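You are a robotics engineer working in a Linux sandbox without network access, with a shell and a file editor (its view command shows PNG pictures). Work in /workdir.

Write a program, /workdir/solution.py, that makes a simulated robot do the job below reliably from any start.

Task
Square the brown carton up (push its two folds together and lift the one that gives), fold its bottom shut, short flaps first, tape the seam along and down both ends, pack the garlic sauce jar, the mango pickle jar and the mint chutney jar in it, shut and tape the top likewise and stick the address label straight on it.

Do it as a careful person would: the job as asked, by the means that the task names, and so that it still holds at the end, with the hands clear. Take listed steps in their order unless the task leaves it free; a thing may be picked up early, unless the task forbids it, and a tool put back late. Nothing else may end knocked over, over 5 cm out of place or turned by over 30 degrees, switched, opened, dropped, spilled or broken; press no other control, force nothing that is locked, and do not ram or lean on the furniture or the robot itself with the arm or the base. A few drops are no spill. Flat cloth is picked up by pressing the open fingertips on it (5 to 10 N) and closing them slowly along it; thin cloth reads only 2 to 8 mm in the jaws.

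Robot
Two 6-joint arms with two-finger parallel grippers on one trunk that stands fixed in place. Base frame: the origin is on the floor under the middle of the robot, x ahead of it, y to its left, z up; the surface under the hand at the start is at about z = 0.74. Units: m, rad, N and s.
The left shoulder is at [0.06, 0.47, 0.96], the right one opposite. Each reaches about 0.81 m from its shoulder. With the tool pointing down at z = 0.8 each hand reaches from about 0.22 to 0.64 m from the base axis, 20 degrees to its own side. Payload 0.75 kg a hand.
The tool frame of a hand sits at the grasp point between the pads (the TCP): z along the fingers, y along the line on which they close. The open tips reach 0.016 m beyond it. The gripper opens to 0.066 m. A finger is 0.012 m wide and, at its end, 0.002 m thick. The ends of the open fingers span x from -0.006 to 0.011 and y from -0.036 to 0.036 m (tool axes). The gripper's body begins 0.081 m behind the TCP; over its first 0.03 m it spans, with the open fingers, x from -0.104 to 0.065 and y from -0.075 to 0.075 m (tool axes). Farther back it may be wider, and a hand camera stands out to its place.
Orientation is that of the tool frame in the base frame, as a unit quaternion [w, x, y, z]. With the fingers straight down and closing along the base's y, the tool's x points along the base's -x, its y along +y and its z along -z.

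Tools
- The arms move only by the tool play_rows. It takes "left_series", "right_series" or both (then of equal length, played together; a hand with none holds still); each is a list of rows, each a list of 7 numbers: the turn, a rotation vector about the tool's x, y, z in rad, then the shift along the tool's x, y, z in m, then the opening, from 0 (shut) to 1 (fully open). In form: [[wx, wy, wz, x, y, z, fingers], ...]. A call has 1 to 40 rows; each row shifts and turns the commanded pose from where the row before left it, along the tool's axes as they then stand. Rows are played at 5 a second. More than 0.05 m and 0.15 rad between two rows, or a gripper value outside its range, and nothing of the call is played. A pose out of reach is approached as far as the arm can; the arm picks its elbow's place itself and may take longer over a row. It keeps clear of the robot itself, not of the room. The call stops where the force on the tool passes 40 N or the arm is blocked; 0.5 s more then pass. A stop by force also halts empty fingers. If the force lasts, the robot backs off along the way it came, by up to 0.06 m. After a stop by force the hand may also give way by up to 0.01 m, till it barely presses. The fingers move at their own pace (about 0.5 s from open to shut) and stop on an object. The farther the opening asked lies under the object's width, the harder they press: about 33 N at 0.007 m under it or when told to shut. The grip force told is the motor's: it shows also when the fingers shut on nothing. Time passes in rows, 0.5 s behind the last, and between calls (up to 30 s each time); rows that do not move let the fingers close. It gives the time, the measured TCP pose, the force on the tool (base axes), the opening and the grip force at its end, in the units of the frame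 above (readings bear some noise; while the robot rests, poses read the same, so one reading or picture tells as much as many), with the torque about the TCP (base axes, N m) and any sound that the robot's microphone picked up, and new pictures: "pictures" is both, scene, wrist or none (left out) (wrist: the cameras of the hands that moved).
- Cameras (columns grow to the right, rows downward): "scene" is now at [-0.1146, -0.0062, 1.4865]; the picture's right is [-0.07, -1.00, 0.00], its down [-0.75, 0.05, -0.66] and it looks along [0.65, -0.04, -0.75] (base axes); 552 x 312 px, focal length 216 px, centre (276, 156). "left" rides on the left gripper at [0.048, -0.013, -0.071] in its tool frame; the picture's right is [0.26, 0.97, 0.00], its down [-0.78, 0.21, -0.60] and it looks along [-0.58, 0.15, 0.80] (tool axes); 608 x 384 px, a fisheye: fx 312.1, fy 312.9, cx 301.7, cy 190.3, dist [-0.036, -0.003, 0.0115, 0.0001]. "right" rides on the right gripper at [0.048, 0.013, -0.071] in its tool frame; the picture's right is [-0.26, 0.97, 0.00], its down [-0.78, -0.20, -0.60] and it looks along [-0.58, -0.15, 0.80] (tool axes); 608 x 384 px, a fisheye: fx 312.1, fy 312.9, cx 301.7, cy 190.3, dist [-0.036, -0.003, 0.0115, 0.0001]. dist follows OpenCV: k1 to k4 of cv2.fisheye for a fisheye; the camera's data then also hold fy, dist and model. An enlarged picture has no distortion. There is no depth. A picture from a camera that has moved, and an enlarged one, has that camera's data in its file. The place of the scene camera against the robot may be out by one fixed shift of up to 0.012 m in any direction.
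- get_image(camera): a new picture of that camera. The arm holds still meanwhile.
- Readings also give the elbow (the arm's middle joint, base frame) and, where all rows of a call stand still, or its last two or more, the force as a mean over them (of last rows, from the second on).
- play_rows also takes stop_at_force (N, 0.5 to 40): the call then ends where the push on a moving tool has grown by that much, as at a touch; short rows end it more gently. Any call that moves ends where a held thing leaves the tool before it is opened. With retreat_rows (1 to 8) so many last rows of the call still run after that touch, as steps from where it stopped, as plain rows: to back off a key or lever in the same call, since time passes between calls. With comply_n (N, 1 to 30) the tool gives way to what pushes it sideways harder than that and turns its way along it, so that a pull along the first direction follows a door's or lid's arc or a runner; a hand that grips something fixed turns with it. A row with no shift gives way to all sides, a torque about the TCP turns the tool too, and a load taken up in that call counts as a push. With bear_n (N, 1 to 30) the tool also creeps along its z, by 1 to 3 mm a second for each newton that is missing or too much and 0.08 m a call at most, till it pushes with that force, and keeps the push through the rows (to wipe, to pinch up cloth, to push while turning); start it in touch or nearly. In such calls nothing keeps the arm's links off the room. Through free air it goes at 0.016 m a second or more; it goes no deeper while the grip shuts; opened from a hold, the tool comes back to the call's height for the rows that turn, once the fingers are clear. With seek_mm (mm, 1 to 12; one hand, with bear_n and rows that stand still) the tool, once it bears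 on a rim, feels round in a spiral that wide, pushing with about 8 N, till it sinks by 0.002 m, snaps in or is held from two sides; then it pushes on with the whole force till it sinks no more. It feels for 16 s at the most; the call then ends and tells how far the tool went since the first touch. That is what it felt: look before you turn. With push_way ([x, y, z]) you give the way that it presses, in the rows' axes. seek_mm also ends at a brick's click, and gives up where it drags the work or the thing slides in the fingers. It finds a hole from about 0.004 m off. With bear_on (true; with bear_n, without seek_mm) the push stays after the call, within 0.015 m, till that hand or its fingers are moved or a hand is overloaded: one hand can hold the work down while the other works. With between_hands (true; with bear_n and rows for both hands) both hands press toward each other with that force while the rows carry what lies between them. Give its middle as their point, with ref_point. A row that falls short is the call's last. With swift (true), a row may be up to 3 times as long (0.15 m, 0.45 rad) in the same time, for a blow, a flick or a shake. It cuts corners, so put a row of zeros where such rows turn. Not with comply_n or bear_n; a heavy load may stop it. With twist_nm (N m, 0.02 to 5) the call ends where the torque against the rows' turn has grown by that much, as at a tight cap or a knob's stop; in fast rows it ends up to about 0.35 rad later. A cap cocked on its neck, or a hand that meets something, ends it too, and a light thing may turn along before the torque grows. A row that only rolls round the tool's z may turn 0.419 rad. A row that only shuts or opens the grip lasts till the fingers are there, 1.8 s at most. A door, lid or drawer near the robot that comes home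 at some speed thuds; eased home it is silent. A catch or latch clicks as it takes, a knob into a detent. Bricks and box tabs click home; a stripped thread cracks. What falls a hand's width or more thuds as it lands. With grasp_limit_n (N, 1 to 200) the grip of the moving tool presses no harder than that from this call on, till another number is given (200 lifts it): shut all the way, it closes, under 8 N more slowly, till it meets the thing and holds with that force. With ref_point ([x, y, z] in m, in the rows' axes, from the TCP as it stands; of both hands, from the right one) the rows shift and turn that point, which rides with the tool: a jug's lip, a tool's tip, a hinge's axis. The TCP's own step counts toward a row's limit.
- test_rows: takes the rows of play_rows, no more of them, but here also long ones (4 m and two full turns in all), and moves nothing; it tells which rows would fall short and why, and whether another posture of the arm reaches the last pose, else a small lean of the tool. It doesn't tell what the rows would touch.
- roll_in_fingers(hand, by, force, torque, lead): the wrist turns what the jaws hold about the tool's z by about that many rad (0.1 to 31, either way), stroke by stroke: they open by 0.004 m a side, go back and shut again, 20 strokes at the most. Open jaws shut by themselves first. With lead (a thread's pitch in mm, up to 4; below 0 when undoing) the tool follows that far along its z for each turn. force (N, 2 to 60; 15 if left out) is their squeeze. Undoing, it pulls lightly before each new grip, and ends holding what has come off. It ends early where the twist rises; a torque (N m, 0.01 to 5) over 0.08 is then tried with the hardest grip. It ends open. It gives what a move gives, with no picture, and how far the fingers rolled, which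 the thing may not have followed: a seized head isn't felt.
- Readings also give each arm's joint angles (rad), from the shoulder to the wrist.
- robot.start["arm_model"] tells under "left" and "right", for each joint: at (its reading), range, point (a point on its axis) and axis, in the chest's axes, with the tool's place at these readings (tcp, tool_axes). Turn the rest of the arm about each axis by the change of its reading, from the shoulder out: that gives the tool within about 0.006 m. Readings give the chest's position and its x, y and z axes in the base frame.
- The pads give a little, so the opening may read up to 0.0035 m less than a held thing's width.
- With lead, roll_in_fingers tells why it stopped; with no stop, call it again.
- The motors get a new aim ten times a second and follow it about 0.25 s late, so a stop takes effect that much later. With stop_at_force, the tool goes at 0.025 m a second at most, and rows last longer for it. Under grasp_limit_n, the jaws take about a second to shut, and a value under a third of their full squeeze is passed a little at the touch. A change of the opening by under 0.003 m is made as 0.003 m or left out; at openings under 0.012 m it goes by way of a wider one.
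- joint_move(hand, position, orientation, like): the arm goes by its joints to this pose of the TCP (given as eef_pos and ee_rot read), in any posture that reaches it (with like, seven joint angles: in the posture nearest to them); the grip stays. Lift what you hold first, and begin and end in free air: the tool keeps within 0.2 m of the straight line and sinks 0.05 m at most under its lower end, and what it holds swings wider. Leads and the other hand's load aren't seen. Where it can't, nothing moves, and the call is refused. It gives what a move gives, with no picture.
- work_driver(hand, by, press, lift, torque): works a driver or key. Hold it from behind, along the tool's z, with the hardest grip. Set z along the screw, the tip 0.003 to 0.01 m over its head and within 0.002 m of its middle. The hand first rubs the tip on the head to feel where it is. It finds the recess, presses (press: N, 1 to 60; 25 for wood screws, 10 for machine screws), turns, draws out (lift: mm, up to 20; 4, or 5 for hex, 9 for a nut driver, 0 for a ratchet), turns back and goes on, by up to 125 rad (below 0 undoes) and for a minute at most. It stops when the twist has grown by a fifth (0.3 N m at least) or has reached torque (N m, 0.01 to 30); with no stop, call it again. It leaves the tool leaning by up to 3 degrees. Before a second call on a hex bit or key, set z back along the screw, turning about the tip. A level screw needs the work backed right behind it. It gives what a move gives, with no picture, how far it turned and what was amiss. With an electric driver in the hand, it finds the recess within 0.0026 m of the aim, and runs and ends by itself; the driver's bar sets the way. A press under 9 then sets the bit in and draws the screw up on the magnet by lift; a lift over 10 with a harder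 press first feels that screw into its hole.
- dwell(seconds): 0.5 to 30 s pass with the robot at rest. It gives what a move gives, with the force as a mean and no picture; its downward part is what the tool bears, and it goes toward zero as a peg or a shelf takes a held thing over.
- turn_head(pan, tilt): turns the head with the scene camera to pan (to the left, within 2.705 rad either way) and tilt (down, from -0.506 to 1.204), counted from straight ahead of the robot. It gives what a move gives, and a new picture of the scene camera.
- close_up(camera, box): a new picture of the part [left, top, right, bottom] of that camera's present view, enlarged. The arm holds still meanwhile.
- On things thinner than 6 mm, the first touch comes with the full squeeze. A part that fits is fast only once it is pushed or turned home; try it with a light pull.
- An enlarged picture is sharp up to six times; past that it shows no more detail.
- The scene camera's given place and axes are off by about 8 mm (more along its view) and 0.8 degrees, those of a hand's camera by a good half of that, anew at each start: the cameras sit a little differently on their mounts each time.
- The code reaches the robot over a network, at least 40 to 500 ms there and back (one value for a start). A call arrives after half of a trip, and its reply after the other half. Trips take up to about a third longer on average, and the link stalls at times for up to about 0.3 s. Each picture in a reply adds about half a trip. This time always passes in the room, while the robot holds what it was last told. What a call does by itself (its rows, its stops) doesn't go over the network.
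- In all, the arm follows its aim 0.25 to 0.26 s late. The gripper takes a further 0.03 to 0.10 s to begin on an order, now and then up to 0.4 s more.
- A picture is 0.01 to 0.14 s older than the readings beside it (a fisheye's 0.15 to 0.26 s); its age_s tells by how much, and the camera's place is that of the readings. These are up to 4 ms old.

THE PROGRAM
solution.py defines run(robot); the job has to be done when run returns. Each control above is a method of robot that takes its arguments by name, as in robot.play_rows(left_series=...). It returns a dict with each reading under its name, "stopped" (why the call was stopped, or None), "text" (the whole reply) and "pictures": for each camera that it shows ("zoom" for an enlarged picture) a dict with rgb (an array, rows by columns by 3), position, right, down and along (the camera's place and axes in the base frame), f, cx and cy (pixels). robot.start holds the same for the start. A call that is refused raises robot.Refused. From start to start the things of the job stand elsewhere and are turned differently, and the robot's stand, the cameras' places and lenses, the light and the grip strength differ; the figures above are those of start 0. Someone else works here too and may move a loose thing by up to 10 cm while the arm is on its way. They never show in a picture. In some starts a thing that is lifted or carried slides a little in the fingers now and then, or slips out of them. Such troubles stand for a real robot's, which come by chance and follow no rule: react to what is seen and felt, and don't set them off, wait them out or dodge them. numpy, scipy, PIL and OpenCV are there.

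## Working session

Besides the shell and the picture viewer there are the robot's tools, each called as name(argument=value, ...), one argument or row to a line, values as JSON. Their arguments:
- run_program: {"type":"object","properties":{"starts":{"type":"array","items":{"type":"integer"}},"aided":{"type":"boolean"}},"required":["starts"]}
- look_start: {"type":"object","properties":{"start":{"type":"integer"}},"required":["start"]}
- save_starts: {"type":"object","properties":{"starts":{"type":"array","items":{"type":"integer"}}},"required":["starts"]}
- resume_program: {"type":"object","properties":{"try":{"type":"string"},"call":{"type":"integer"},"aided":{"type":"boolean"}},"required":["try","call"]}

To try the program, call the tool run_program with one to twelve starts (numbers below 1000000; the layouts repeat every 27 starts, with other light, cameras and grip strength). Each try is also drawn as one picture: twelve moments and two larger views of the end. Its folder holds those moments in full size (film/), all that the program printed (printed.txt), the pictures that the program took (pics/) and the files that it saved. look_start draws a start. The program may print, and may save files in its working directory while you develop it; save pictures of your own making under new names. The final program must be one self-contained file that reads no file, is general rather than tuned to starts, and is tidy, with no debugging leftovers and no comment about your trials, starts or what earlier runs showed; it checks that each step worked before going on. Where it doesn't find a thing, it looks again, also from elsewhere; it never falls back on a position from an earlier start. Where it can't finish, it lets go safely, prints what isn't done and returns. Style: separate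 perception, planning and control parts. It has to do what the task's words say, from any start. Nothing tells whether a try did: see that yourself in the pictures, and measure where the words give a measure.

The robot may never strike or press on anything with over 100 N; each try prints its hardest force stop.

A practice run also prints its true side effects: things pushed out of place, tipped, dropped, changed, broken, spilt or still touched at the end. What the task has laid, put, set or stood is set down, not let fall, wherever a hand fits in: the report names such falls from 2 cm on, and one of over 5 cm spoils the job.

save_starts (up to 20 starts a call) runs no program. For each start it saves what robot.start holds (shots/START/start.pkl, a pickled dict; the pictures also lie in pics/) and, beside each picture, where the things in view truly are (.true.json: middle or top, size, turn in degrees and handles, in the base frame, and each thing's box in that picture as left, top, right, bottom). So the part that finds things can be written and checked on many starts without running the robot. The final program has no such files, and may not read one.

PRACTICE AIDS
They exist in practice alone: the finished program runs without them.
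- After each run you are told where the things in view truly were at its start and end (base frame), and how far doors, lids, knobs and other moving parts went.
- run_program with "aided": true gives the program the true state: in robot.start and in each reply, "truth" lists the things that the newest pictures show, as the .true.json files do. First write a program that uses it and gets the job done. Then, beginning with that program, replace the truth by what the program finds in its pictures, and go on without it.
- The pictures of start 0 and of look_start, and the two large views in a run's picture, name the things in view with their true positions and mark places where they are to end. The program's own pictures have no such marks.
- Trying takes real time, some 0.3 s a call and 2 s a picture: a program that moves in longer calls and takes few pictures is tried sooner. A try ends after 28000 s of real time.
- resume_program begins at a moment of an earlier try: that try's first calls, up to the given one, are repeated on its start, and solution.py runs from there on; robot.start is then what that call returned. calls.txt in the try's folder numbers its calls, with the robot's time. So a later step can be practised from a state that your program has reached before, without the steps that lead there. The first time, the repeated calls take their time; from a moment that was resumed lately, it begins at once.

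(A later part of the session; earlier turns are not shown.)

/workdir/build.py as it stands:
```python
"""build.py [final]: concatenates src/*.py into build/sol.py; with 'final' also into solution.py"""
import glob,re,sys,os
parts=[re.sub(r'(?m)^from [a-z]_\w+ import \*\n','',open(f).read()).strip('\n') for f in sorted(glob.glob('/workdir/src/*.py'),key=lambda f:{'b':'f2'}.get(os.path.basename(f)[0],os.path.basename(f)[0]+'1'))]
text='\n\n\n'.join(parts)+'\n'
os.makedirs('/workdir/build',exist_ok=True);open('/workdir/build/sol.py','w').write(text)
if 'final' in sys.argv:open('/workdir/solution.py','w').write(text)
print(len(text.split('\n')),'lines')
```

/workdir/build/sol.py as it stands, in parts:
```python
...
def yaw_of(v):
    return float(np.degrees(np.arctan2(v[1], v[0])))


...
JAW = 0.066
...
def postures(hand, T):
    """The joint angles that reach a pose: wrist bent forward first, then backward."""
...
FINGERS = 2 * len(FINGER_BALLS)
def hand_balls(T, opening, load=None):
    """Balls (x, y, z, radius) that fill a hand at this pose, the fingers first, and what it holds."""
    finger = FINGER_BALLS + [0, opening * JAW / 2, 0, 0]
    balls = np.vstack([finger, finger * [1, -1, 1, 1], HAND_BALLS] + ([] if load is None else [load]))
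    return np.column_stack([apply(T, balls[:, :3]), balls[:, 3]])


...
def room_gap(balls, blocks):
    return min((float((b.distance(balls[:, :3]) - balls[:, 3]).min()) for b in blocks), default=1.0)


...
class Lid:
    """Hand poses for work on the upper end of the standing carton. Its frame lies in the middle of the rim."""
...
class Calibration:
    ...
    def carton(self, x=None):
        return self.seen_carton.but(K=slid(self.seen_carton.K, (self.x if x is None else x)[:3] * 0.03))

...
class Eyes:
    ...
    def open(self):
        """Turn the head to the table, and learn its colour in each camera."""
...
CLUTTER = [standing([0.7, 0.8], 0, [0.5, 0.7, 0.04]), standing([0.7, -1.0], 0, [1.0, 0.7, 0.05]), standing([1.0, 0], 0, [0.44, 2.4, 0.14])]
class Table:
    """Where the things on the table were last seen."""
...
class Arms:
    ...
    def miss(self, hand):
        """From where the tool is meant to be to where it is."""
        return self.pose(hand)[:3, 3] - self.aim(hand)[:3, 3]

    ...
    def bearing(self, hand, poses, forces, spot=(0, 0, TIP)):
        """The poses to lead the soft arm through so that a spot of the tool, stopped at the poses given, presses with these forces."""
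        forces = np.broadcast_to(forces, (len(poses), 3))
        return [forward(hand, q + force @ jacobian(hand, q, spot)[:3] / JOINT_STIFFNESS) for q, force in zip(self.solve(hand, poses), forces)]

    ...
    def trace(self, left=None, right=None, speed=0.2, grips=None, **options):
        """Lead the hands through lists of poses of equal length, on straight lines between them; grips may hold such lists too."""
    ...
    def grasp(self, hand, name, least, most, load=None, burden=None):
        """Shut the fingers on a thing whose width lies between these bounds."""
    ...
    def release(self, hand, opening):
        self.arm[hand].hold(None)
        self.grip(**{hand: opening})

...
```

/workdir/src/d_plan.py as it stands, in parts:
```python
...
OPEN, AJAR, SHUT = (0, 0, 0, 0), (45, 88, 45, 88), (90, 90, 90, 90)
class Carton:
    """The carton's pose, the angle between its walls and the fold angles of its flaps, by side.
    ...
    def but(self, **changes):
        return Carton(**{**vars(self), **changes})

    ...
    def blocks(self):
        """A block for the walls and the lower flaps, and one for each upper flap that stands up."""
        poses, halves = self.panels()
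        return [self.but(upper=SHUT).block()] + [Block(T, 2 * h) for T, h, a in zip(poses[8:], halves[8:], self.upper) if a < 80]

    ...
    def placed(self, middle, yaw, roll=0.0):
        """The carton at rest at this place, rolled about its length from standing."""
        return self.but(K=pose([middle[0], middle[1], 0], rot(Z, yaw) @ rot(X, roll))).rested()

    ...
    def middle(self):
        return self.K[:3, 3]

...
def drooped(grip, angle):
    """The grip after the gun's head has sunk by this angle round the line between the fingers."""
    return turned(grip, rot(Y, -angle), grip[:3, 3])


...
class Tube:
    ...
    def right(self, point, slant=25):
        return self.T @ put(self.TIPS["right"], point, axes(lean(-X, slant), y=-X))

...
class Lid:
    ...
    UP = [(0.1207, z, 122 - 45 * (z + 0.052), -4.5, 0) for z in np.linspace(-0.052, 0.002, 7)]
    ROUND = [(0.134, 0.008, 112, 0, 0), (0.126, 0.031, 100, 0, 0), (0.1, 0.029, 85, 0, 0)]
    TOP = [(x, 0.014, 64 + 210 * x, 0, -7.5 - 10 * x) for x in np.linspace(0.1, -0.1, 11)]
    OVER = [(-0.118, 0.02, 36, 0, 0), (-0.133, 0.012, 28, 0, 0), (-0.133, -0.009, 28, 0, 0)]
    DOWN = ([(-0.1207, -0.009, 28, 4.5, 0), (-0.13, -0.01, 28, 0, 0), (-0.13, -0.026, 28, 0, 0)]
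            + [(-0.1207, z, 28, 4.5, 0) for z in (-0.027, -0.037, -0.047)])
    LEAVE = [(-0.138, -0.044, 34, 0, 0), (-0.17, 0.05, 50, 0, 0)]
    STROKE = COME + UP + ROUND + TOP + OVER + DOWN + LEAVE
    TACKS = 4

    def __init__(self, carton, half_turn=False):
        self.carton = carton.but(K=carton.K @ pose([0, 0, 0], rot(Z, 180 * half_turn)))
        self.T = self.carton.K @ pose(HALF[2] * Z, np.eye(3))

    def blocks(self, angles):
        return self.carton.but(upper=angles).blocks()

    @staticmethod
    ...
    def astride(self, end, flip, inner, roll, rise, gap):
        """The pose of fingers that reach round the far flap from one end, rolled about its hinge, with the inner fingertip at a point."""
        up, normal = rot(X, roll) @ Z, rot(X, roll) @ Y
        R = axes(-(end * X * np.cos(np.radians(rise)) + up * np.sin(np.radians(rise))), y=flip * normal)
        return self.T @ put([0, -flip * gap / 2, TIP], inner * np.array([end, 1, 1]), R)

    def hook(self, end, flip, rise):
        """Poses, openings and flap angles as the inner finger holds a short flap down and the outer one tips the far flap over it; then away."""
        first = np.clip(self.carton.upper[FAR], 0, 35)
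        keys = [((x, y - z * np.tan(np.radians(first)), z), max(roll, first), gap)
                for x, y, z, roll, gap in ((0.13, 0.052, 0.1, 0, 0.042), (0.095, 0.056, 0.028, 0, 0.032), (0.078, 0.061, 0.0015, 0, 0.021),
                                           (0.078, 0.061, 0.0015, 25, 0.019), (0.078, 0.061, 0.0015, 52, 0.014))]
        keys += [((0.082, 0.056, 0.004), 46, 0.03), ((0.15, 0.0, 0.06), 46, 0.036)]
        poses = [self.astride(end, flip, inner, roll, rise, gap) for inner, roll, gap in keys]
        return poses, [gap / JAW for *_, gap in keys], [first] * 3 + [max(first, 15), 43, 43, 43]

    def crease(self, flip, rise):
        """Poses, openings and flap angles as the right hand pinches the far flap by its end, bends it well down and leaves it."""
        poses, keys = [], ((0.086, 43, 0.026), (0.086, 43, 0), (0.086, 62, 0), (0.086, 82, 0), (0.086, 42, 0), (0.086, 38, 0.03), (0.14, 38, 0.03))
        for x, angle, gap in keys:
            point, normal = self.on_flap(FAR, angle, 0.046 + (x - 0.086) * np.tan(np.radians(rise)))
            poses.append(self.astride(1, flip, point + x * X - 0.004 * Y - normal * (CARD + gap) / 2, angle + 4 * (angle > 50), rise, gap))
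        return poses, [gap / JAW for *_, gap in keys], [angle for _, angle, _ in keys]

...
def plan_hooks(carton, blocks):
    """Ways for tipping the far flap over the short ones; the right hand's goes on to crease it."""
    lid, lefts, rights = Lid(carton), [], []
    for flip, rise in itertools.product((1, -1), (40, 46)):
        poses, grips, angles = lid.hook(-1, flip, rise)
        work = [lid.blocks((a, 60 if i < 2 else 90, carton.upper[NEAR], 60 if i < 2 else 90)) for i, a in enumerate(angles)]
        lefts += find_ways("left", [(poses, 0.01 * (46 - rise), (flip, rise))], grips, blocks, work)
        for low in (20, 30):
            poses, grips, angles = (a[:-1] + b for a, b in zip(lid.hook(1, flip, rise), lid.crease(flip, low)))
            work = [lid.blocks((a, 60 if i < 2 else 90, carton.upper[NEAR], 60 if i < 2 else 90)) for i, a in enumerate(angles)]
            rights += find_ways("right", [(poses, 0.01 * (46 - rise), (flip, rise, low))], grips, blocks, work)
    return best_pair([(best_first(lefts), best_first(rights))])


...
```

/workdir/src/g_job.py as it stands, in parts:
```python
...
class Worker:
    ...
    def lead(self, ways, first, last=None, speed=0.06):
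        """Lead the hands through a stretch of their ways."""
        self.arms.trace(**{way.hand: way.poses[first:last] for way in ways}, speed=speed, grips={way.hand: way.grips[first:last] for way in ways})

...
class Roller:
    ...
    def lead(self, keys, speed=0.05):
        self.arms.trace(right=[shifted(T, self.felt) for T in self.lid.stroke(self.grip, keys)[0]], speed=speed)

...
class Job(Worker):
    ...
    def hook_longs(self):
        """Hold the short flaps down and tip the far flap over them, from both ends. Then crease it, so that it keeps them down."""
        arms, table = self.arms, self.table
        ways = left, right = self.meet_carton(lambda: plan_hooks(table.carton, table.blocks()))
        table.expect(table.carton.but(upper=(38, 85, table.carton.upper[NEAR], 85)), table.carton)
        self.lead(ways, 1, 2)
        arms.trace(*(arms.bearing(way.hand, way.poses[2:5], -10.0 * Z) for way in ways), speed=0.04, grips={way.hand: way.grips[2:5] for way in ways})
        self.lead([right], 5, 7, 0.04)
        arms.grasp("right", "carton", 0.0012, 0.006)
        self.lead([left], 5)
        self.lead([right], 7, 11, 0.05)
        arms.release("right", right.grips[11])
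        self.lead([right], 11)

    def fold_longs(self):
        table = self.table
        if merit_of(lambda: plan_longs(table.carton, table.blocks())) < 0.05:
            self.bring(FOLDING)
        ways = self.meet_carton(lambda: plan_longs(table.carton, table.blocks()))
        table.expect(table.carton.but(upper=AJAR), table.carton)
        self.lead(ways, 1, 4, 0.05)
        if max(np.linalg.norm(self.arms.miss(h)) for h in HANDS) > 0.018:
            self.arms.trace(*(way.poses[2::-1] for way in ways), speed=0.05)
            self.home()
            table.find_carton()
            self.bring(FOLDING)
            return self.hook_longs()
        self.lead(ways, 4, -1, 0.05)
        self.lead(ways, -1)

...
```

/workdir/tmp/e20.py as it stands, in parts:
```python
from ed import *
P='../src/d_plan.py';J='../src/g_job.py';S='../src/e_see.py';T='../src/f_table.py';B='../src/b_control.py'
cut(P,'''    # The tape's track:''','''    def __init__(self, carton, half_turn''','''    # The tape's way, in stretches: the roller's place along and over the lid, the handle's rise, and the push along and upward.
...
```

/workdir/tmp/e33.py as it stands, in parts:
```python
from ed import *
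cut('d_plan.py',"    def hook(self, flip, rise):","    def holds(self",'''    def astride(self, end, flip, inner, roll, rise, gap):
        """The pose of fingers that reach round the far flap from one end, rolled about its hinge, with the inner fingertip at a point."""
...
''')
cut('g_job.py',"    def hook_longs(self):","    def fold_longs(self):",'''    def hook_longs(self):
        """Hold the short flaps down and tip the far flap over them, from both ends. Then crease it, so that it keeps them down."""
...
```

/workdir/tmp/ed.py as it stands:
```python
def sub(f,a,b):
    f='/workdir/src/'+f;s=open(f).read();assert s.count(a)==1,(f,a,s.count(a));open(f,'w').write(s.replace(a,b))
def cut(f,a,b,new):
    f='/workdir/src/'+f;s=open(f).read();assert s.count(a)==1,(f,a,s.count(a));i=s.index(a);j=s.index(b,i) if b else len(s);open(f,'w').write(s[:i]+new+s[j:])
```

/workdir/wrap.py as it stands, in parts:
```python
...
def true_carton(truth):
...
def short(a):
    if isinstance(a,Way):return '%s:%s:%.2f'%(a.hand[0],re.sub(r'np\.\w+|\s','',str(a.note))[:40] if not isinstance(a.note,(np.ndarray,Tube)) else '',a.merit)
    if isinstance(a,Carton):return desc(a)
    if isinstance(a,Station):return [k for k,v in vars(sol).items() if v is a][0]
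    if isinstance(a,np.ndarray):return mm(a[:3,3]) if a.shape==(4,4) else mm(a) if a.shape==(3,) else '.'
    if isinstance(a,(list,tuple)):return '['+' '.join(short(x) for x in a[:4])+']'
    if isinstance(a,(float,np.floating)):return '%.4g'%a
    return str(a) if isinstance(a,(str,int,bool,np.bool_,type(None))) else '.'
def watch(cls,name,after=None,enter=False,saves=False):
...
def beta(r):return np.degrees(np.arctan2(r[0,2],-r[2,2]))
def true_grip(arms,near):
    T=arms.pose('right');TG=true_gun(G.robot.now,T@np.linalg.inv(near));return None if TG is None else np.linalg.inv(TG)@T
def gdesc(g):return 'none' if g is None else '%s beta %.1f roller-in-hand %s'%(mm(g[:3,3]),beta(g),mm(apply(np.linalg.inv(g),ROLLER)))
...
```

```bash
cd /workdir && cat > tmp/m3.py <<'E'
import sys;sys.path.insert(0,'/workdir')
from wrap import *
np.set_printoptions(precision=2)
c=Carton(np.eye(4),upper=(0,50,0,50)).placed((0.375,-0.06),-92);lid=Lid(c)
for hand,end in (('left',-1),('right',1)):
  for flip in (1,-1):
    poses,grips,angles=lid.hook(end,flip,43)
    if hand=='right':poses,grips,angles=(a[:-1]+b for a,b in zip((poses,grips,angles),lid.crease(flip,20)))
    work=[lid.blocks((a,60 if i<2 else 90,0,60 if i<2 else 90)) for i,a in enumerate(angles)]
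    print(hand,flip)
    for T,g,w in zip(poses,grips,work):
        b=hand_balls(T,g);print('  ',*postures(hand,T),'gap %.0f'%(1e3*room_gap(b[FINGERS:],w)))
E
python3 tmp/m3.py
```

```text
left 1
   [ 0.55  0.4   1.35  0.81  1.07 -1.34] [ 0.55  0.4   1.35 -2.33 -1.07  1.8 ] gap 125
   [ 0.62  0.53  1.39  0.88  0.91 -1.44] [ 0.62  0.53  1.39 -2.26 -0.91  1.7 ] gap 55
   [ 0.64  0.59  1.37  0.91  0.86 -1.47] [ 0.64  0.59  1.37 -2.23 -0.86  1.67] gap 33
   [ 0.73  0.45  1.65  1.13  0.43 -1.98] [ 0.73  0.45  1.65 -2.01 -0.43  1.16] gap 33
   [0.82 0.42 1.88 2.7  0.32 2.45] [ 0.82  0.42  1.88 -0.44 -0.32 -0.69] gap 11
   [0.79 0.39 1.85 2.27 0.25 2.94] [ 0.79  0.39  1.85 -0.88 -0.25 -0.2 ] gap 34
   [ 0.76  0.04  2.13  1.97  0.25 -3.06] [ 0.76  0.04  2.13 -1.18 -0.25  0.08] gap 105
left -1
   [0.55 0.4  1.35 0.81 1.07 1.8 ] [ 0.55  0.4   1.35 -2.33 -1.07 -1.34] gap 125
   [0.62 0.53 1.39 0.88 0.91 1.7 ] [ 0.62  0.53  1.39 -2.26 -0.91 -1.44] gap 55
   [0.64 0.59 1.37 0.91 0.86 1.67] [ 0.64  0.59  1.37 -2.23 -0.86 -1.47] gap 26
   [0.73 0.45 1.65 1.13 0.43 1.16] [ 0.73  0.45  1.65 -2.01 -0.43 -1.98] gap 29
   [ 0.82  0.42  1.88  2.7   0.32 -0.69] [ 0.82  0.42  1.88 -0.44 -0.32  2.45] gap 26
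   [ 0.79  0.39  1.85  2.27  0.25 -0.2 ] [ 0.79  0.39  1.85 -0.88 -0.25  2.94] gap 34
   [0.76 0.04 2.13 1.97 0.25 0.08] [ 0.76  0.04  2.13 -1.18 -0.25 -3.06] gap 93
right 1
   [0.31 0.17 1.7  0.87 1.12 1.58] [ 0.31  0.17  1.7  -2.27 -1.12 -1.56] gap 125
   [0.39 0.3  1.77 0.97 0.94 1.44] [ 0.39  0.3   1.77 -2.17 -0.94 -1.7 ] gap 55
   [0.43 0.36 1.77 1.02 0.88 1.4 ] [ 0.43  0.36  1.77 -2.12 -0.88 -1.74] gap 26
   [0.51 0.23 2.02 1.39 0.51 0.77] [ 0.51  0.23  2.02 -1.75 -0.51 -2.37] gap 29
   [ 0.6   0.21  2.25  2.56  0.51 -0.66] [ 0.6   0.21  2.25 -0.59 -0.51  2.49] gap 26
   [ 0.57  0.17  2.21  2.26  0.43 -0.31] [ 0.57  0.17  2.21 -0.88 -0.43  2.84] gap 34
   [ 0.4   0.25  2.23  1.98  0.97 -0.16] [ 0.4   0.25  2.23 -1.17 -0.97  2.98] gap 59
   [ 0.4   0.25  2.23  1.98  0.97 -0.16] [ 0.4   0.25  2.23 -1.17 -0.97  2.98] gap 59
   [ 0.43  0.31  2.33  2.24  1.1  -0.79] [ 0.43  0.31  2.33 -0.9  -1.1   2.35] gap 47
   [ 0.45  0.44  2.36  2.37  1.3  -1.27] [ 0.45  0.44  2.36 -0.77 -1.3   1.87] gap 38
   [ 0.39  0.25  2.23  1.96  0.96 -0.13] [ 0.39  0.25  2.23 -1.18 -0.96  3.01] gap 60
   [ 0.39  0.24  2.2   1.91  0.96 -0.02] [ 0.39  0.24  2.2  -1.23 -0.96  3.13] gap 63
   [0.23 0.13 2.31 1.77 1.05 0.03] [ 0.23  0.13  2.31 -1.37 -1.05 -3.11] gap 110
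right -1
   [ 0.31  0.17  1.7   0.87  1.12 -1.56] [ 0.31  0.17  1.7  -2.27 -1.12  1.58] gap 125
   [ 0.39  0.3   1.77  0.97  0.94 -1.7 ] [ 0.39  0.3   1.77 -2.17 -0.94  1.44] gap 55
   [ 0.43  0.36  1.77  1.02  0.88 -1.74] [ 0.43  0.36  1.77 -2.12 -0.88  1.4 ] gap 33
   [ 0.51  0.23  2.02  1.39  0.51 -2.37] [ 0.51  0.23  2.02 -1.75 -0.51  0.77] gap 33
   [0.6  0.21 2.25 2.56 0.51 2.49] [ 0.6   0.21  2.25 -0.59 -0.51 -0.66] gap 11
   [0.57 0.17 2.21 2.26 0.43 2.84] [ 0.57  0.17  2.21 -0.88 -0.43 -0.31] gap 34
   [0.4  0.25 2.23 1.98 0.97 2.98] [ 0.4   0.25  2.23 -1.17 -0.97 -0.16] gap 61
   [0.4  0.25 2.23 1.98 0.97 2.98] [ 0.4   0.25  2.23 -1.17 -0.97 -0.16] gap 61
   [0.43 0.31 2.33 2.24 1.1  2.35] [ 0.43  0.31  2.33 -0.9  -1.1  -0.79] gap 55
   [0.45 0.44 2.36 2.37 1.3  1.87] [ 0.45  0.44  2.36 -0.77 -1.3  -1.27] gap 55
   [0.39 0.25 2.23 1.96 0.96 3.01] [ 0.39  0.25  2.23 -1.18 -0.96 -0.13] gap 61
   [0.39 0.24 2.2  1.91 0.96 3.13] [ 0.39  0.24  2.2  -1.23 -0.96 -0.02] gap 63
   [ 0.23  0.13  2.31  1.77  1.05 -3.11] [ 0.23  0.13  2.31 -1.37 -1.05  0.03] gap 120
```

```bash
cd /workdir/tmp && cat > e34.py <<'E'
from ed import *
cut('d_plan.py',"        keys = [((x, y - z * np.tan(np.radians(first)), z), max(roll, first), gap)","    def crease(",'''        keys = [((x, y - z * np.tan(np.radians(first)), z), first, gap) for x, y, z, gap in ((0.13, 0.052, 0.1, 0.042), (0.095, 0.056, 0.028, 0.032))]
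        keys += [((0.078, 0.061, 0.0015), roll, gap) for roll, gap in zip(np.linspace(first, 52, self.ROLLS), np.linspace(0.021, 0.014, self.ROLLS))]
        keys += [((0.082, 0.056, 0.004), 48, 0.03), ((0.15, 0.0, 0.055), 48, 0.036)]
        poses = [self.astride(end, flip, inner, roll, rise, gap) for inner, roll, gap in keys]
        return poses, [gap / JAW for *_, gap in keys], [max(roll - 9, first) for _, roll, _ in keys]

''')
sub('d_plan.py',"    TACKS = 4\n","    TACKS, ROLLS = 4, 11\n")
sub('d_plan.py',"itertools.product((1, -1), (40, 46)):","itertools.product((1, -1), (36, 42)):")
s=open('../src/d_plan.py').read().replace("0.01 * (46 - rise)","0.01 * (42 - rise)");open('../src/d_plan.py','w').write(s)
cut('g_job.py',"        self.lead(ways, 1, 2)\n        arms.trace(*(arms.bearing(way.hand, way.poses[2:5]","    def fold_longs(self):",'''        over = 2 + Lid.ROLLS
        self.lead(ways, 1, 2)
        arms.trace(*(arms.bearing(way.hand, way.poses[2:over], -10.0 * Z) for way in ways), speed=0.04, grips={way.hand: way.grips[2:over] for way in ways})
        self.lead([right], over, over + 2, 0.04)
        arms.grasp("right", "carton", 0.0012, 0.006)
        self.lead([left], over)
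        self.lead([right], over + 2, -2, 0.05)
        arms.release("right", right.grips[-2])
        self.lead([right], -2)

''')
E
python3 e34.py; cd ..; python3 build.py; cat > tmp/m2.py <<'E'
import sys;sys.path.insert(0,'/workdir')
from wrap import *
for lower in (OPEN,SHUT):
  for x,y,yaw in ((0.375,-0.06,-92),(0.42,-0.06,-92),(0.375,-0.09,-85),(0.375,-0.03,-99),(0.375,-0.06,-99),(0.42,-0.06,-99),(0.375,-0.12,-92)):
    c=Carton(np.eye(4),lower=lower,upper=(0,50,0,50)).placed((x,y),yaw)
    o=[]
    for p,cc in ((plan_shorts,c),(plan_hooks,c),(plan_longs,c.but(upper=(38,85,0,85)))):
        try:w=p(cc,CLUTTER);o.append([short(k) for k in w])
        except Trouble as e:o.append('no')
    print(lower[0],x,y,yaw,o)
E
time python3 tmp/m2.py; grep -n "find_carton\|> " runs/089_start253/log.txt | sed -n 1,22p | cut -c1-200
```

```text
2696 lines
0 0.375 -0.06 -92 [['l:(-1,15):0.49', 'r:(-1,15):0.49'], ['l:(-1,36):0.94', 'r:(1,42,20):1.00'], ['l:(1,45,15):0.90', 'r:(1,35,15):0.99']]
0 0.42 -0.06 -92 [['l:(-1,15):0.49', 'r:(-1,15):0.49'], ['l:(-1,36):0.94', 'r:(1,42,20):1.00'], ['l:(1,45,15):0.90', 'r:(1,35,15):0.99']]
0 0.375 -0.09 -85 [['l:(-1,15):0.49', 'r:(-1,15):0.49'], ['l:(1,36):0.69', 'r:(1,42,20):1.00'], ['l:(1,45,30):0.97', 'r:(1,35,15):0.99']]
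0 0.375 -0.03 -99 [['l:(-1,15):0.49', 'r:(-1,15):0.49'], ['l:(-1,42):1.00', 'r:(1,36,20):0.94'], ['l:(1,35,15):0.90', 'r:(1,35,15):0.99']]
0 0.375 -0.06 -99 [['l:(-1,15):0.49', 'r:(-1,15):0.49'], ['l:(-1,42):1.00', 'r:(1,36,20):0.94'], ['l:(1,45,15):0.90', 'r:(1,35,15):0.99']]
0 0.42 -0.06 -99 [['l:(-1,15):0.41', 'r:(-1,15):0.49'], ['l:(-1,36):0.94', 'r:(1,42,20):1.00'], ['l:(1,35,15):0.90', 'r:(1,35,15):0.99']]
0 0.375 -0.12 -92 [['l:(1,24):0.14', 'r:(-1,15):0.49'], ['l:(1,36):0.82', 'r:(1,42,20):1.00'], ['l:(1,45,40):0.97', 'r:(1,35,15):0.99']]
90 0.375 -0.06 -92 [['l:(-1,15):0.49', 'r:(-1,15):0.49'], ['l:(-1,42):0.99', 'r:(1,42,20):1.00'], ['l:(1,45,15):0.59', 'r:(1,35,15):0.99']]
90 0.42 -0.06 -92 [['l:(-1,15):0.49', 'r:(-1,15):0.49'], ['l:(-1,42):1.00', 'r:(1,42,20):1.00'], ['l:(1,45,15):0.81', 'r:(1,35,15):0.99']]
90 0.375 -0.09 -85 [['l:(-1,15):0.49', 'r:(-1,15):0.49'], ['l:(1,36):0.89', 'r:(1,42,20):1.00'], ['l:(1,45,40):0.94', 'r:(1,35,15):0.99']]
90 0.375 -0.03 -99 [['l:(-1,15):0.49', 'r:(-1,15):0.49'], ['l:(-1,42):1.00', 'r:(-1,36,20):0.89'], ['l:(1,35,15):0.90', 'r:(1,35,15):0.99']]
90 0.375 -0.06 -99 [['l:(-1,15):0.49', 'r:(-1,15):0.49'], ['l:(-1,42):1.00', 'r:(1,36,20):0.94'], ['l:(1,45,15):0.86', 'r:(1,35,15):0.99']]
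90 0.42 -0.06 -99 [['l:(-1,15):0.49', 'r:(-1,15):0.49'], ['l:(-1,42):1.00', 'r:(1,36,20):0.94'], ['l:(1,35,15):0.90', 'r:(1,35,15):0.99']]
90 0.375 -0.12 -92 [['l:(-1,15):0.49', 'r:(-1,15):0.49'], ['l:(-1,36):0.94', 'r:(1,42,20):1.00'], ['l:(1,45,40):0.83', 'r:(1,35,15):0.99']]
2:  16     6 find_carton (439 -140 746) y-76.7 sq2 lies up[0, 0, 0, 0] lo[0, 0, 0, 0] | TRUE (455 -160 747) y-76.7 z[0.97 0.23 0.  ] sq2  
3:  79   141 find_carton (452 -160 746) y-76.2 sq2 lies up[0, 0, 0, 0] lo[0, 0, 0, 0] | TRUE (455 -160 747) y-76.7 z[0.97 0.23 0.  ] sq2  
6:  79   141 > bring SQUARING
8:  79   141   > carry (440 -110 746) y-70.0 sq2 lies up[0, 0, 0, 0] lo[0, 0, 0, 0]
9:  79   141     > start l:(0.0,16,-1):0.92 r:(0.0,8,-1):1.00
10:  87   162     find_carton (443 -114 746) y-70.8 sq2 lies up[0, 0, 0, 0] lo[0, 0, 0, 0]  
11:  87   162 > start l::0.44 r::0.92
14: 126   217 find_carton (453 -149 813) y-71.7 sq85 lies up[0, 0, 0, 0] lo[0, 0, 0, 0] | TRUE (457 -150 813) y-71.8 z[ 0.95  0.31 -0.  ] sq85  
16: 126   217 > bring FOLDING
18: 126   217   > carry (375 -60 861) y-92.0 sq85 lies up[0, 0, 0, 0] lo[0, 0, 0, 0]
19: 126   217     > start r:(6,45,1,0.0):0.78
21: 137   241     find_carton (379 -54 861) y-92.0 sq96 stands up[5, 1, -2, 1] lo[0, 0, 0, 0] | TRUE (378 -53 861) y-92.4 z[-0.   -0.01 -1.  ] sq84  
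22: 137   241 > fold_shorts
23: 137   241   > start l:(-1,15):0.48 r:(-1,15):0.48
24: 142   266 find_carton (378 -54 861) y-90.9 sq92 stands up[4, 47, -3, 47] lo[0, 0, 0, 0] | TRUE (377 -54 861) y-91.4 z[-0.   -0.01 -1.  ] sq88 lb46 rb45 
25: 142   266 > bring FOLDING
26: 142   266 > hook_longs
27: 142   266   > start l::1.00 r::1.00
32: 155   295 > recover
34: 159   295 > recover
36: 163   295 > recover
38: 167   295 > recover
real	0m7.124s
user	0m7.212s
sys	0m0.070s
```

```bash
cd /workdir && cat > tmp/h3.py <<'E'
def line(arms):
    Ti=np.linalg.inv(Lid(G.job.table.carton).T);G.robot.now=arms.reading.get('truth',[]);t=true_carton(G.robot.now)
    return ' '.join('%s%s g%.0f'%(h[0],mm(Ti[:3,:3]@arms.miss(h)),arms.gap(h)*1e3) for h in HANDS)+(' | %s y%.1f z%s sq%.0f %s'%(mm(Ti[:3,:3]@(t[0][:3,3]-G.job.table.carton.middle())),yaw_of(t[0][:3,0]),t[0][:3,2].round(2),t[1],' '.join('%s%d'%kv for kv in sorted(t[2].items()))) if t else '')
def traced(name):
    f=getattr(Job,name)
    def g(s,*a,**k):
        G.lid=getattr(G,'lid',0)+1
        try:return f(s,*a,**k)
        finally:G.lid-=1
    setattr(Job,name,g)
for n in ('hook_longs','fold_longs'):traced(n)
watch(Arms,'trace',lambda s,r,*a,**k:line(s) if getattr(G,'lid',0) else None)
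_fg=Table.find_grip
def fg(s,g):
    try:r=_fg(s,g)
    except Trouble as e:log('GRIP TROUBLE',e);r=None
    t=true_grip(s.eyes.arms,g)
    if t is not None and (r is None or abs(beta(r)-beta(t))>3):
        log('GRIP OVERRIDDEN',gdesc(t));return drooped(g,beta(t)-beta(g))
    return r if r is not None else drooped(g,7)
Table.find_grip=fg
E
echo '{"hook":"/workdir/tmp/h3.py","troubles":0,"limit":370,"until":3,"resume":"/workdir/runs/089_start253/st/142.pkl"}' > cfg.json
```

```text
(no output)
```

resume_program(
  try="089_start253",
  call=142,
  aided=true,
)

```text
start 253: the program ran to its end; ended at 372 s after 46 calls; force stops 0; side effects: carton left bottom is still touched; carton back bottom is still touched; carton right bottom is still touched; picture: runs/090_start253/film.png
truly, at the start (base frame, m): brown carton middle [0.439, -0.092, 0.742], turned -77.0 degrees; garlic sauce jar middle [0.337, 0.386, 0.782], turned -93.0 degrees; brown carton inside top [0.395, -0.103, 0.813], turned -77.0 degrees; mango pickle jar middle [0.334, 0.306, 0.782], turned -93.0 degrees; mint chutney jar middle [0.33, 0.226, 0.782], turned -93.0 degrees; address label middle [0.504, 0.174, 0.815], turned -104.0 degrees; preserves board middle [0.334, 0.306, 0.744], turned -93.0 degrees; brown carton left bottom flap middle [0.35, -0.077, 0.748], turned to 0.0 degrees (shut 90.0, open 0.0); brown carton front bottom flap middle [0.355, -0.112, 0.742], turned to 0.0 degrees (shut 90.0, open 0.0); brown carton left wall middle [0.431, -0.058, 0.748], turned to 2.0 degrees (shut 90.0, open 0.0); label feeder middle [0.536, 0.166, 0.777], turned -104.0 degrees; brown carton left top flap middle [0.511, -0.039, 0.748], turned to 0.0 degrees (shut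 90.0, open 0.0); brown carton back bottom flap middle [0.387, -0.248, 0.751], turned to 0.0 degrees (shut 90.0, open 0.0); brown carton front top flap middle [0.523, -0.072, 0.742], turned to 0.0 degrees (shut 90.0, open 0.0); brown carton back wall middle [0.471, -0.228, 0.751], turned to 178.0 degrees (shut 90.0, open 0.0); red napkin middle [0.578, 0.477, 0.755], its own corners [[0.609, 0.51, 0.741], [0.659, 0.46, 0.741], [0.622, 0.399, 0.741], [0.486, 0.552, 0.741]], 32% lying open
truly, at the end (base frame, m): brown carton middle [0.333, -0.052, 0.861], turned -90.0 degrees; garlic sauce jar middle [0.337, 0.386, 0.782], turned -93.0 degrees; brown carton inside top [0.405, -0.053, 0.906], turned -90.0 degrees; mango pickle jar middle [0.334, 0.306, 0.782], turned -93.0 degrees; mint chutney jar middle [0.33, 0.226, 0.782], turned -93.0 degrees; address label middle [0.504, 0.174, 0.815], turned -104.0 degrees; brown carton right bottom flap middle [0.407, -0.127, 0.909], turned to 88.5 degrees (shut 90.0, open 0.0); brown carton left bottom flap middle [0.404, 0.015, 0.912], turned to 83.8 degrees (shut 90.0, open 0.0); brown carton left wall middle [0.406, 0.051, 0.861], turned to 87.3 degrees (shut 90.0, open 0.0); brown carton right wall middle [0.405, -0.163, 0.861], turned to 87.3 degrees (shut 90.0, open 0.0); brown carton back bottom flap middle [0.453, -0.06, 0.937], turned to 44.0 degrees (shut 90.0, open 0.0); brown carton back wall middle [0.477, -0.06, 0.861], turned to 92.7 degrees (shut 90.0, open 0.0); brown carton left top flap middle [0.406, 0.051, 0.779], turned to 0.0 degrees (shut 90.0, open 0.0); brown carton front bottom flap middle [0.334, -0.052, 0.948], turned to -0.4 degrees (shut 90.0, open 0.0); brown carton right top flap middle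 [0.404, -0.163, 0.779], turned to -0.0 degrees (shut 90.0, open 0.0); brown carton back top flap middle [0.471, -0.06, 0.775], turned to 8.5 degrees (shut 90.0, open 0.0)
truly, parts that move: brown carton left bottom flap turns from 90 (shut) to 0 (open) degrees: 0 at the start, 0 to 84.3 on the way, 83.8 at the end; brown carton front bottom flap turns from 90 (shut) to 0 (open) degrees: 0 at the start, -0.5 to 0.1 on the way, -0.4 at the end; brown carton left wall turns from 90 (shut) to 0 (open) degrees: 2 at the start, 2 to 135 on the way, 87.3 at the end; brown carton left top flap turns from 90 (shut) to 0 (open) degrees: 0 at the start, 0 to 0 on the way, 0 at the end; brown carton back bottom flap turns from 90 (shut) to 0 (open) degrees: 0 at the start, -0.3 to 44.4 on the way, 44 at the end; brown carton front top flap turns from 90 (shut) to 0 (open) degrees: 0 at the start, 0 to 1.5 on the way, 0.9 at the end; brown carton back wall turns from 90 (shut) to 0 (open) degrees: 178 at the start, 45 to 178 on the way, 92.7 at the end; brown carton back top flap turns from 90 (shut) to 0 (open) degrees: 0 at the start, -3.4 to 9.1 on the way, 8.5 at the end
10:50:44 steps cpu 8 10:53:36
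```

```bash
cd /workdir; cut -c1-190 runs/090*/log.txt
```

```text
 142   266 == folding the bottom shut
 142   266 > bring FOLDING
 142   266 > hook_longs
 142   266   > start l:(-1,36):0.94 r:(1,42,20):1.00
 148   277   trace l(-1 -2 -0) g32 r(2 1 6) g33 | (-0 -1 0) y-91.4 z[ 0. -0. -1.] sq88 lb46 rb45 
 149   281   STOPPED stopped in row 16 (right hand): the held thing left the tool; the commanded pose is now the measured one
 152   284   trace l(1 6 19) g13 r(-0 4 15) g14 | (-1 -2 0) y-92.1 z[ 0.  0. -1.] sq88 bb32 bt-1 lb81 rb88 
 153   286   trace l(3 4 19) g13 r(1 0 5) g26 | (-0 -5 0) y-92.9 z[ 0.  0. -1.] sq87 bb31 bt-3 lb80 rb88 
 154   287   grasp right carton gap 0.0044 miss (1 -1 5) 
 155   290   trace l(0 -0 1) g36 r(1 -0 6) g3 | (-0 -6 5) y-88.1 z[ 0.03  0.03 -1.  ] sq87 bb39 bt-2 lb82 rb88 
 156   293   trace l(-1 -1 1) g36 r(2 0 4) g2 | (-0 -2 5) y-89.6 z[ 0.03  0.03 -1.  ] sq87 bb40 bt-1 lb83 rb88 
 158   296   trace l(-1 -1 0) g36 r(1 -1 2) g30 | (-2 2 0) y-89.8 z[-0. -0. -1.] sq87 bb33 lb81 rb88 
 160   301 find_carton (380 -53 861) y-89.5 sq93 stands up[36, 86, -3, 84] lo[0, 0, 0, 0] | TRUE (379 -52 861) y-89.9 z[-0.   -0.01 -1.  ] sq87 bb33 lb81 rb88 
 160   301 > bring FOLDING
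 160   301 > hook_longs
 160   301   > start l:(-1,36):0.94 r:(1,42,20):1.00
 163   309   trace l(1 -0 2) g32 r(1 -0 -0) g33 | (-0 -1 0) y-89.8 z[-0. -0. -1.] sq87 bb33 lb81 rb88 
 164   313   trace l(1 5 19) g13 r(0 5 15) g13 | (0 10 0) y-89.9 z[-0.  0. -1.] sq87 bb43 bt7 lb84 rb88 
 165   315   trace l(2 4 20) g13 r(1 1 1) g27 | (1 8 0) y-90.9 z[-0. -0. -1.] sq88 bb43 bt4 lb84 rb88 
 166   316   grasp right carton gap 0.0024 miss (3 -1 3) 
 167   319   trace l(0 -2 1) g36 r(1 3 3) g2 | (1 6 0) y-89.9 z[-0.  0. -1.] sq88 bb43 bt2 lb84 rb88 
 168   323   trace l(-2 -1 1) g36 r(0 2 3) g2 | (0 5 0) y-90.1 z[ 0.  0. -1.] sq87 bb42 lb83 rb88 
 170   326   trace l(-2 -1 1) g36 r(-1 0 -1) g30 | (0 5 0) y-90.1 z[ 0.  0. -1.] sq87 bb35 lb81 rb88 
 172   330 find_carton (387 -53 861) y-89.7 sq93 stands up[38, 86, -3, 82] lo[0, 0, 0, 0] | TRUE (385 -53 861) y-90.1 z[ 0. -0. -1.] sq87 bb35 rb88 
 172   330 > bring FOLDING
 172   330 > hook_longs
 172   330   > start l:(-1,36):0.94 r:(1,42,20):1.00
 175   338   trace l(-1 -1 -0) g33 r(-0 0 1) g32 | (-0 -1 0) y-90.1 z[ 0.  0. -1.] sq87 bb35 lb81 rb88 
 176   343   trace l(-0 7 19) g14 r(-1 6 15) g13 | (2 12 -0) y-90.5 z[-0.  0. -1.] sq88 bb44 bt9 lb84 rb88 
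 177   345   trace l(0 7 20) g14 r(-0 1 1) g28 | (2 10 0) y-91.1 z[-0.  0. -1.] sq88 bb43 bt8 lb84 rb88 
 178   346   grasp right carton gap 0.0024 miss (3 -0 4) 
 179   349   trace l(-0 -0 -0) g36 r(-0 3 5) g2 | (2 7 1) y-90.1 z[-0.01 -0.   -1.  ] sq88 bb44 bt4 lb84 rb88 
 180   352   trace l(-1 -0 0) g36 r(-1 2 4) g2 | (2 7 0) y-90.0 z[ 0.  0. -1.] sq87 bb43 lb83 rb88 
 182   355   trace l(-1 -1 -0) g36 r(-1 -1 -0) g30 | (2 7 0) y-90.0 z[ 0.  0. -1.] sq87 bb36 lb82 rb88 
 184   360 find_carton (394 -55 861) y-89.4 sq93 stands up[39, 88, -3, 82] lo[0, 0, 0, 0] | TRUE (393 -55 861) y-90.0 z[ 0. -0. -1.] sq87 bb36 rb88 
 184   360 > bring FOLDING
 184   360 > hook_longs
 184   360   > start l:(-1,36):0.94 r:(1,42,20):1.00
 187   368   trace l(-0 -0 2) g33 r(1 0 1) g32 | (-0 -1 0) y-90.0 z[ 0.  0. -1.] sq87 bb36 lb82 rb88 
 188   372   trace l(-1 7 19) g13 r(-1 6 15) g14 | (1 11 -0) y-90.4 z[-0. -0. -1.] sq87 bb44 bt8 lb84 rb88 
 188   372 stop
```

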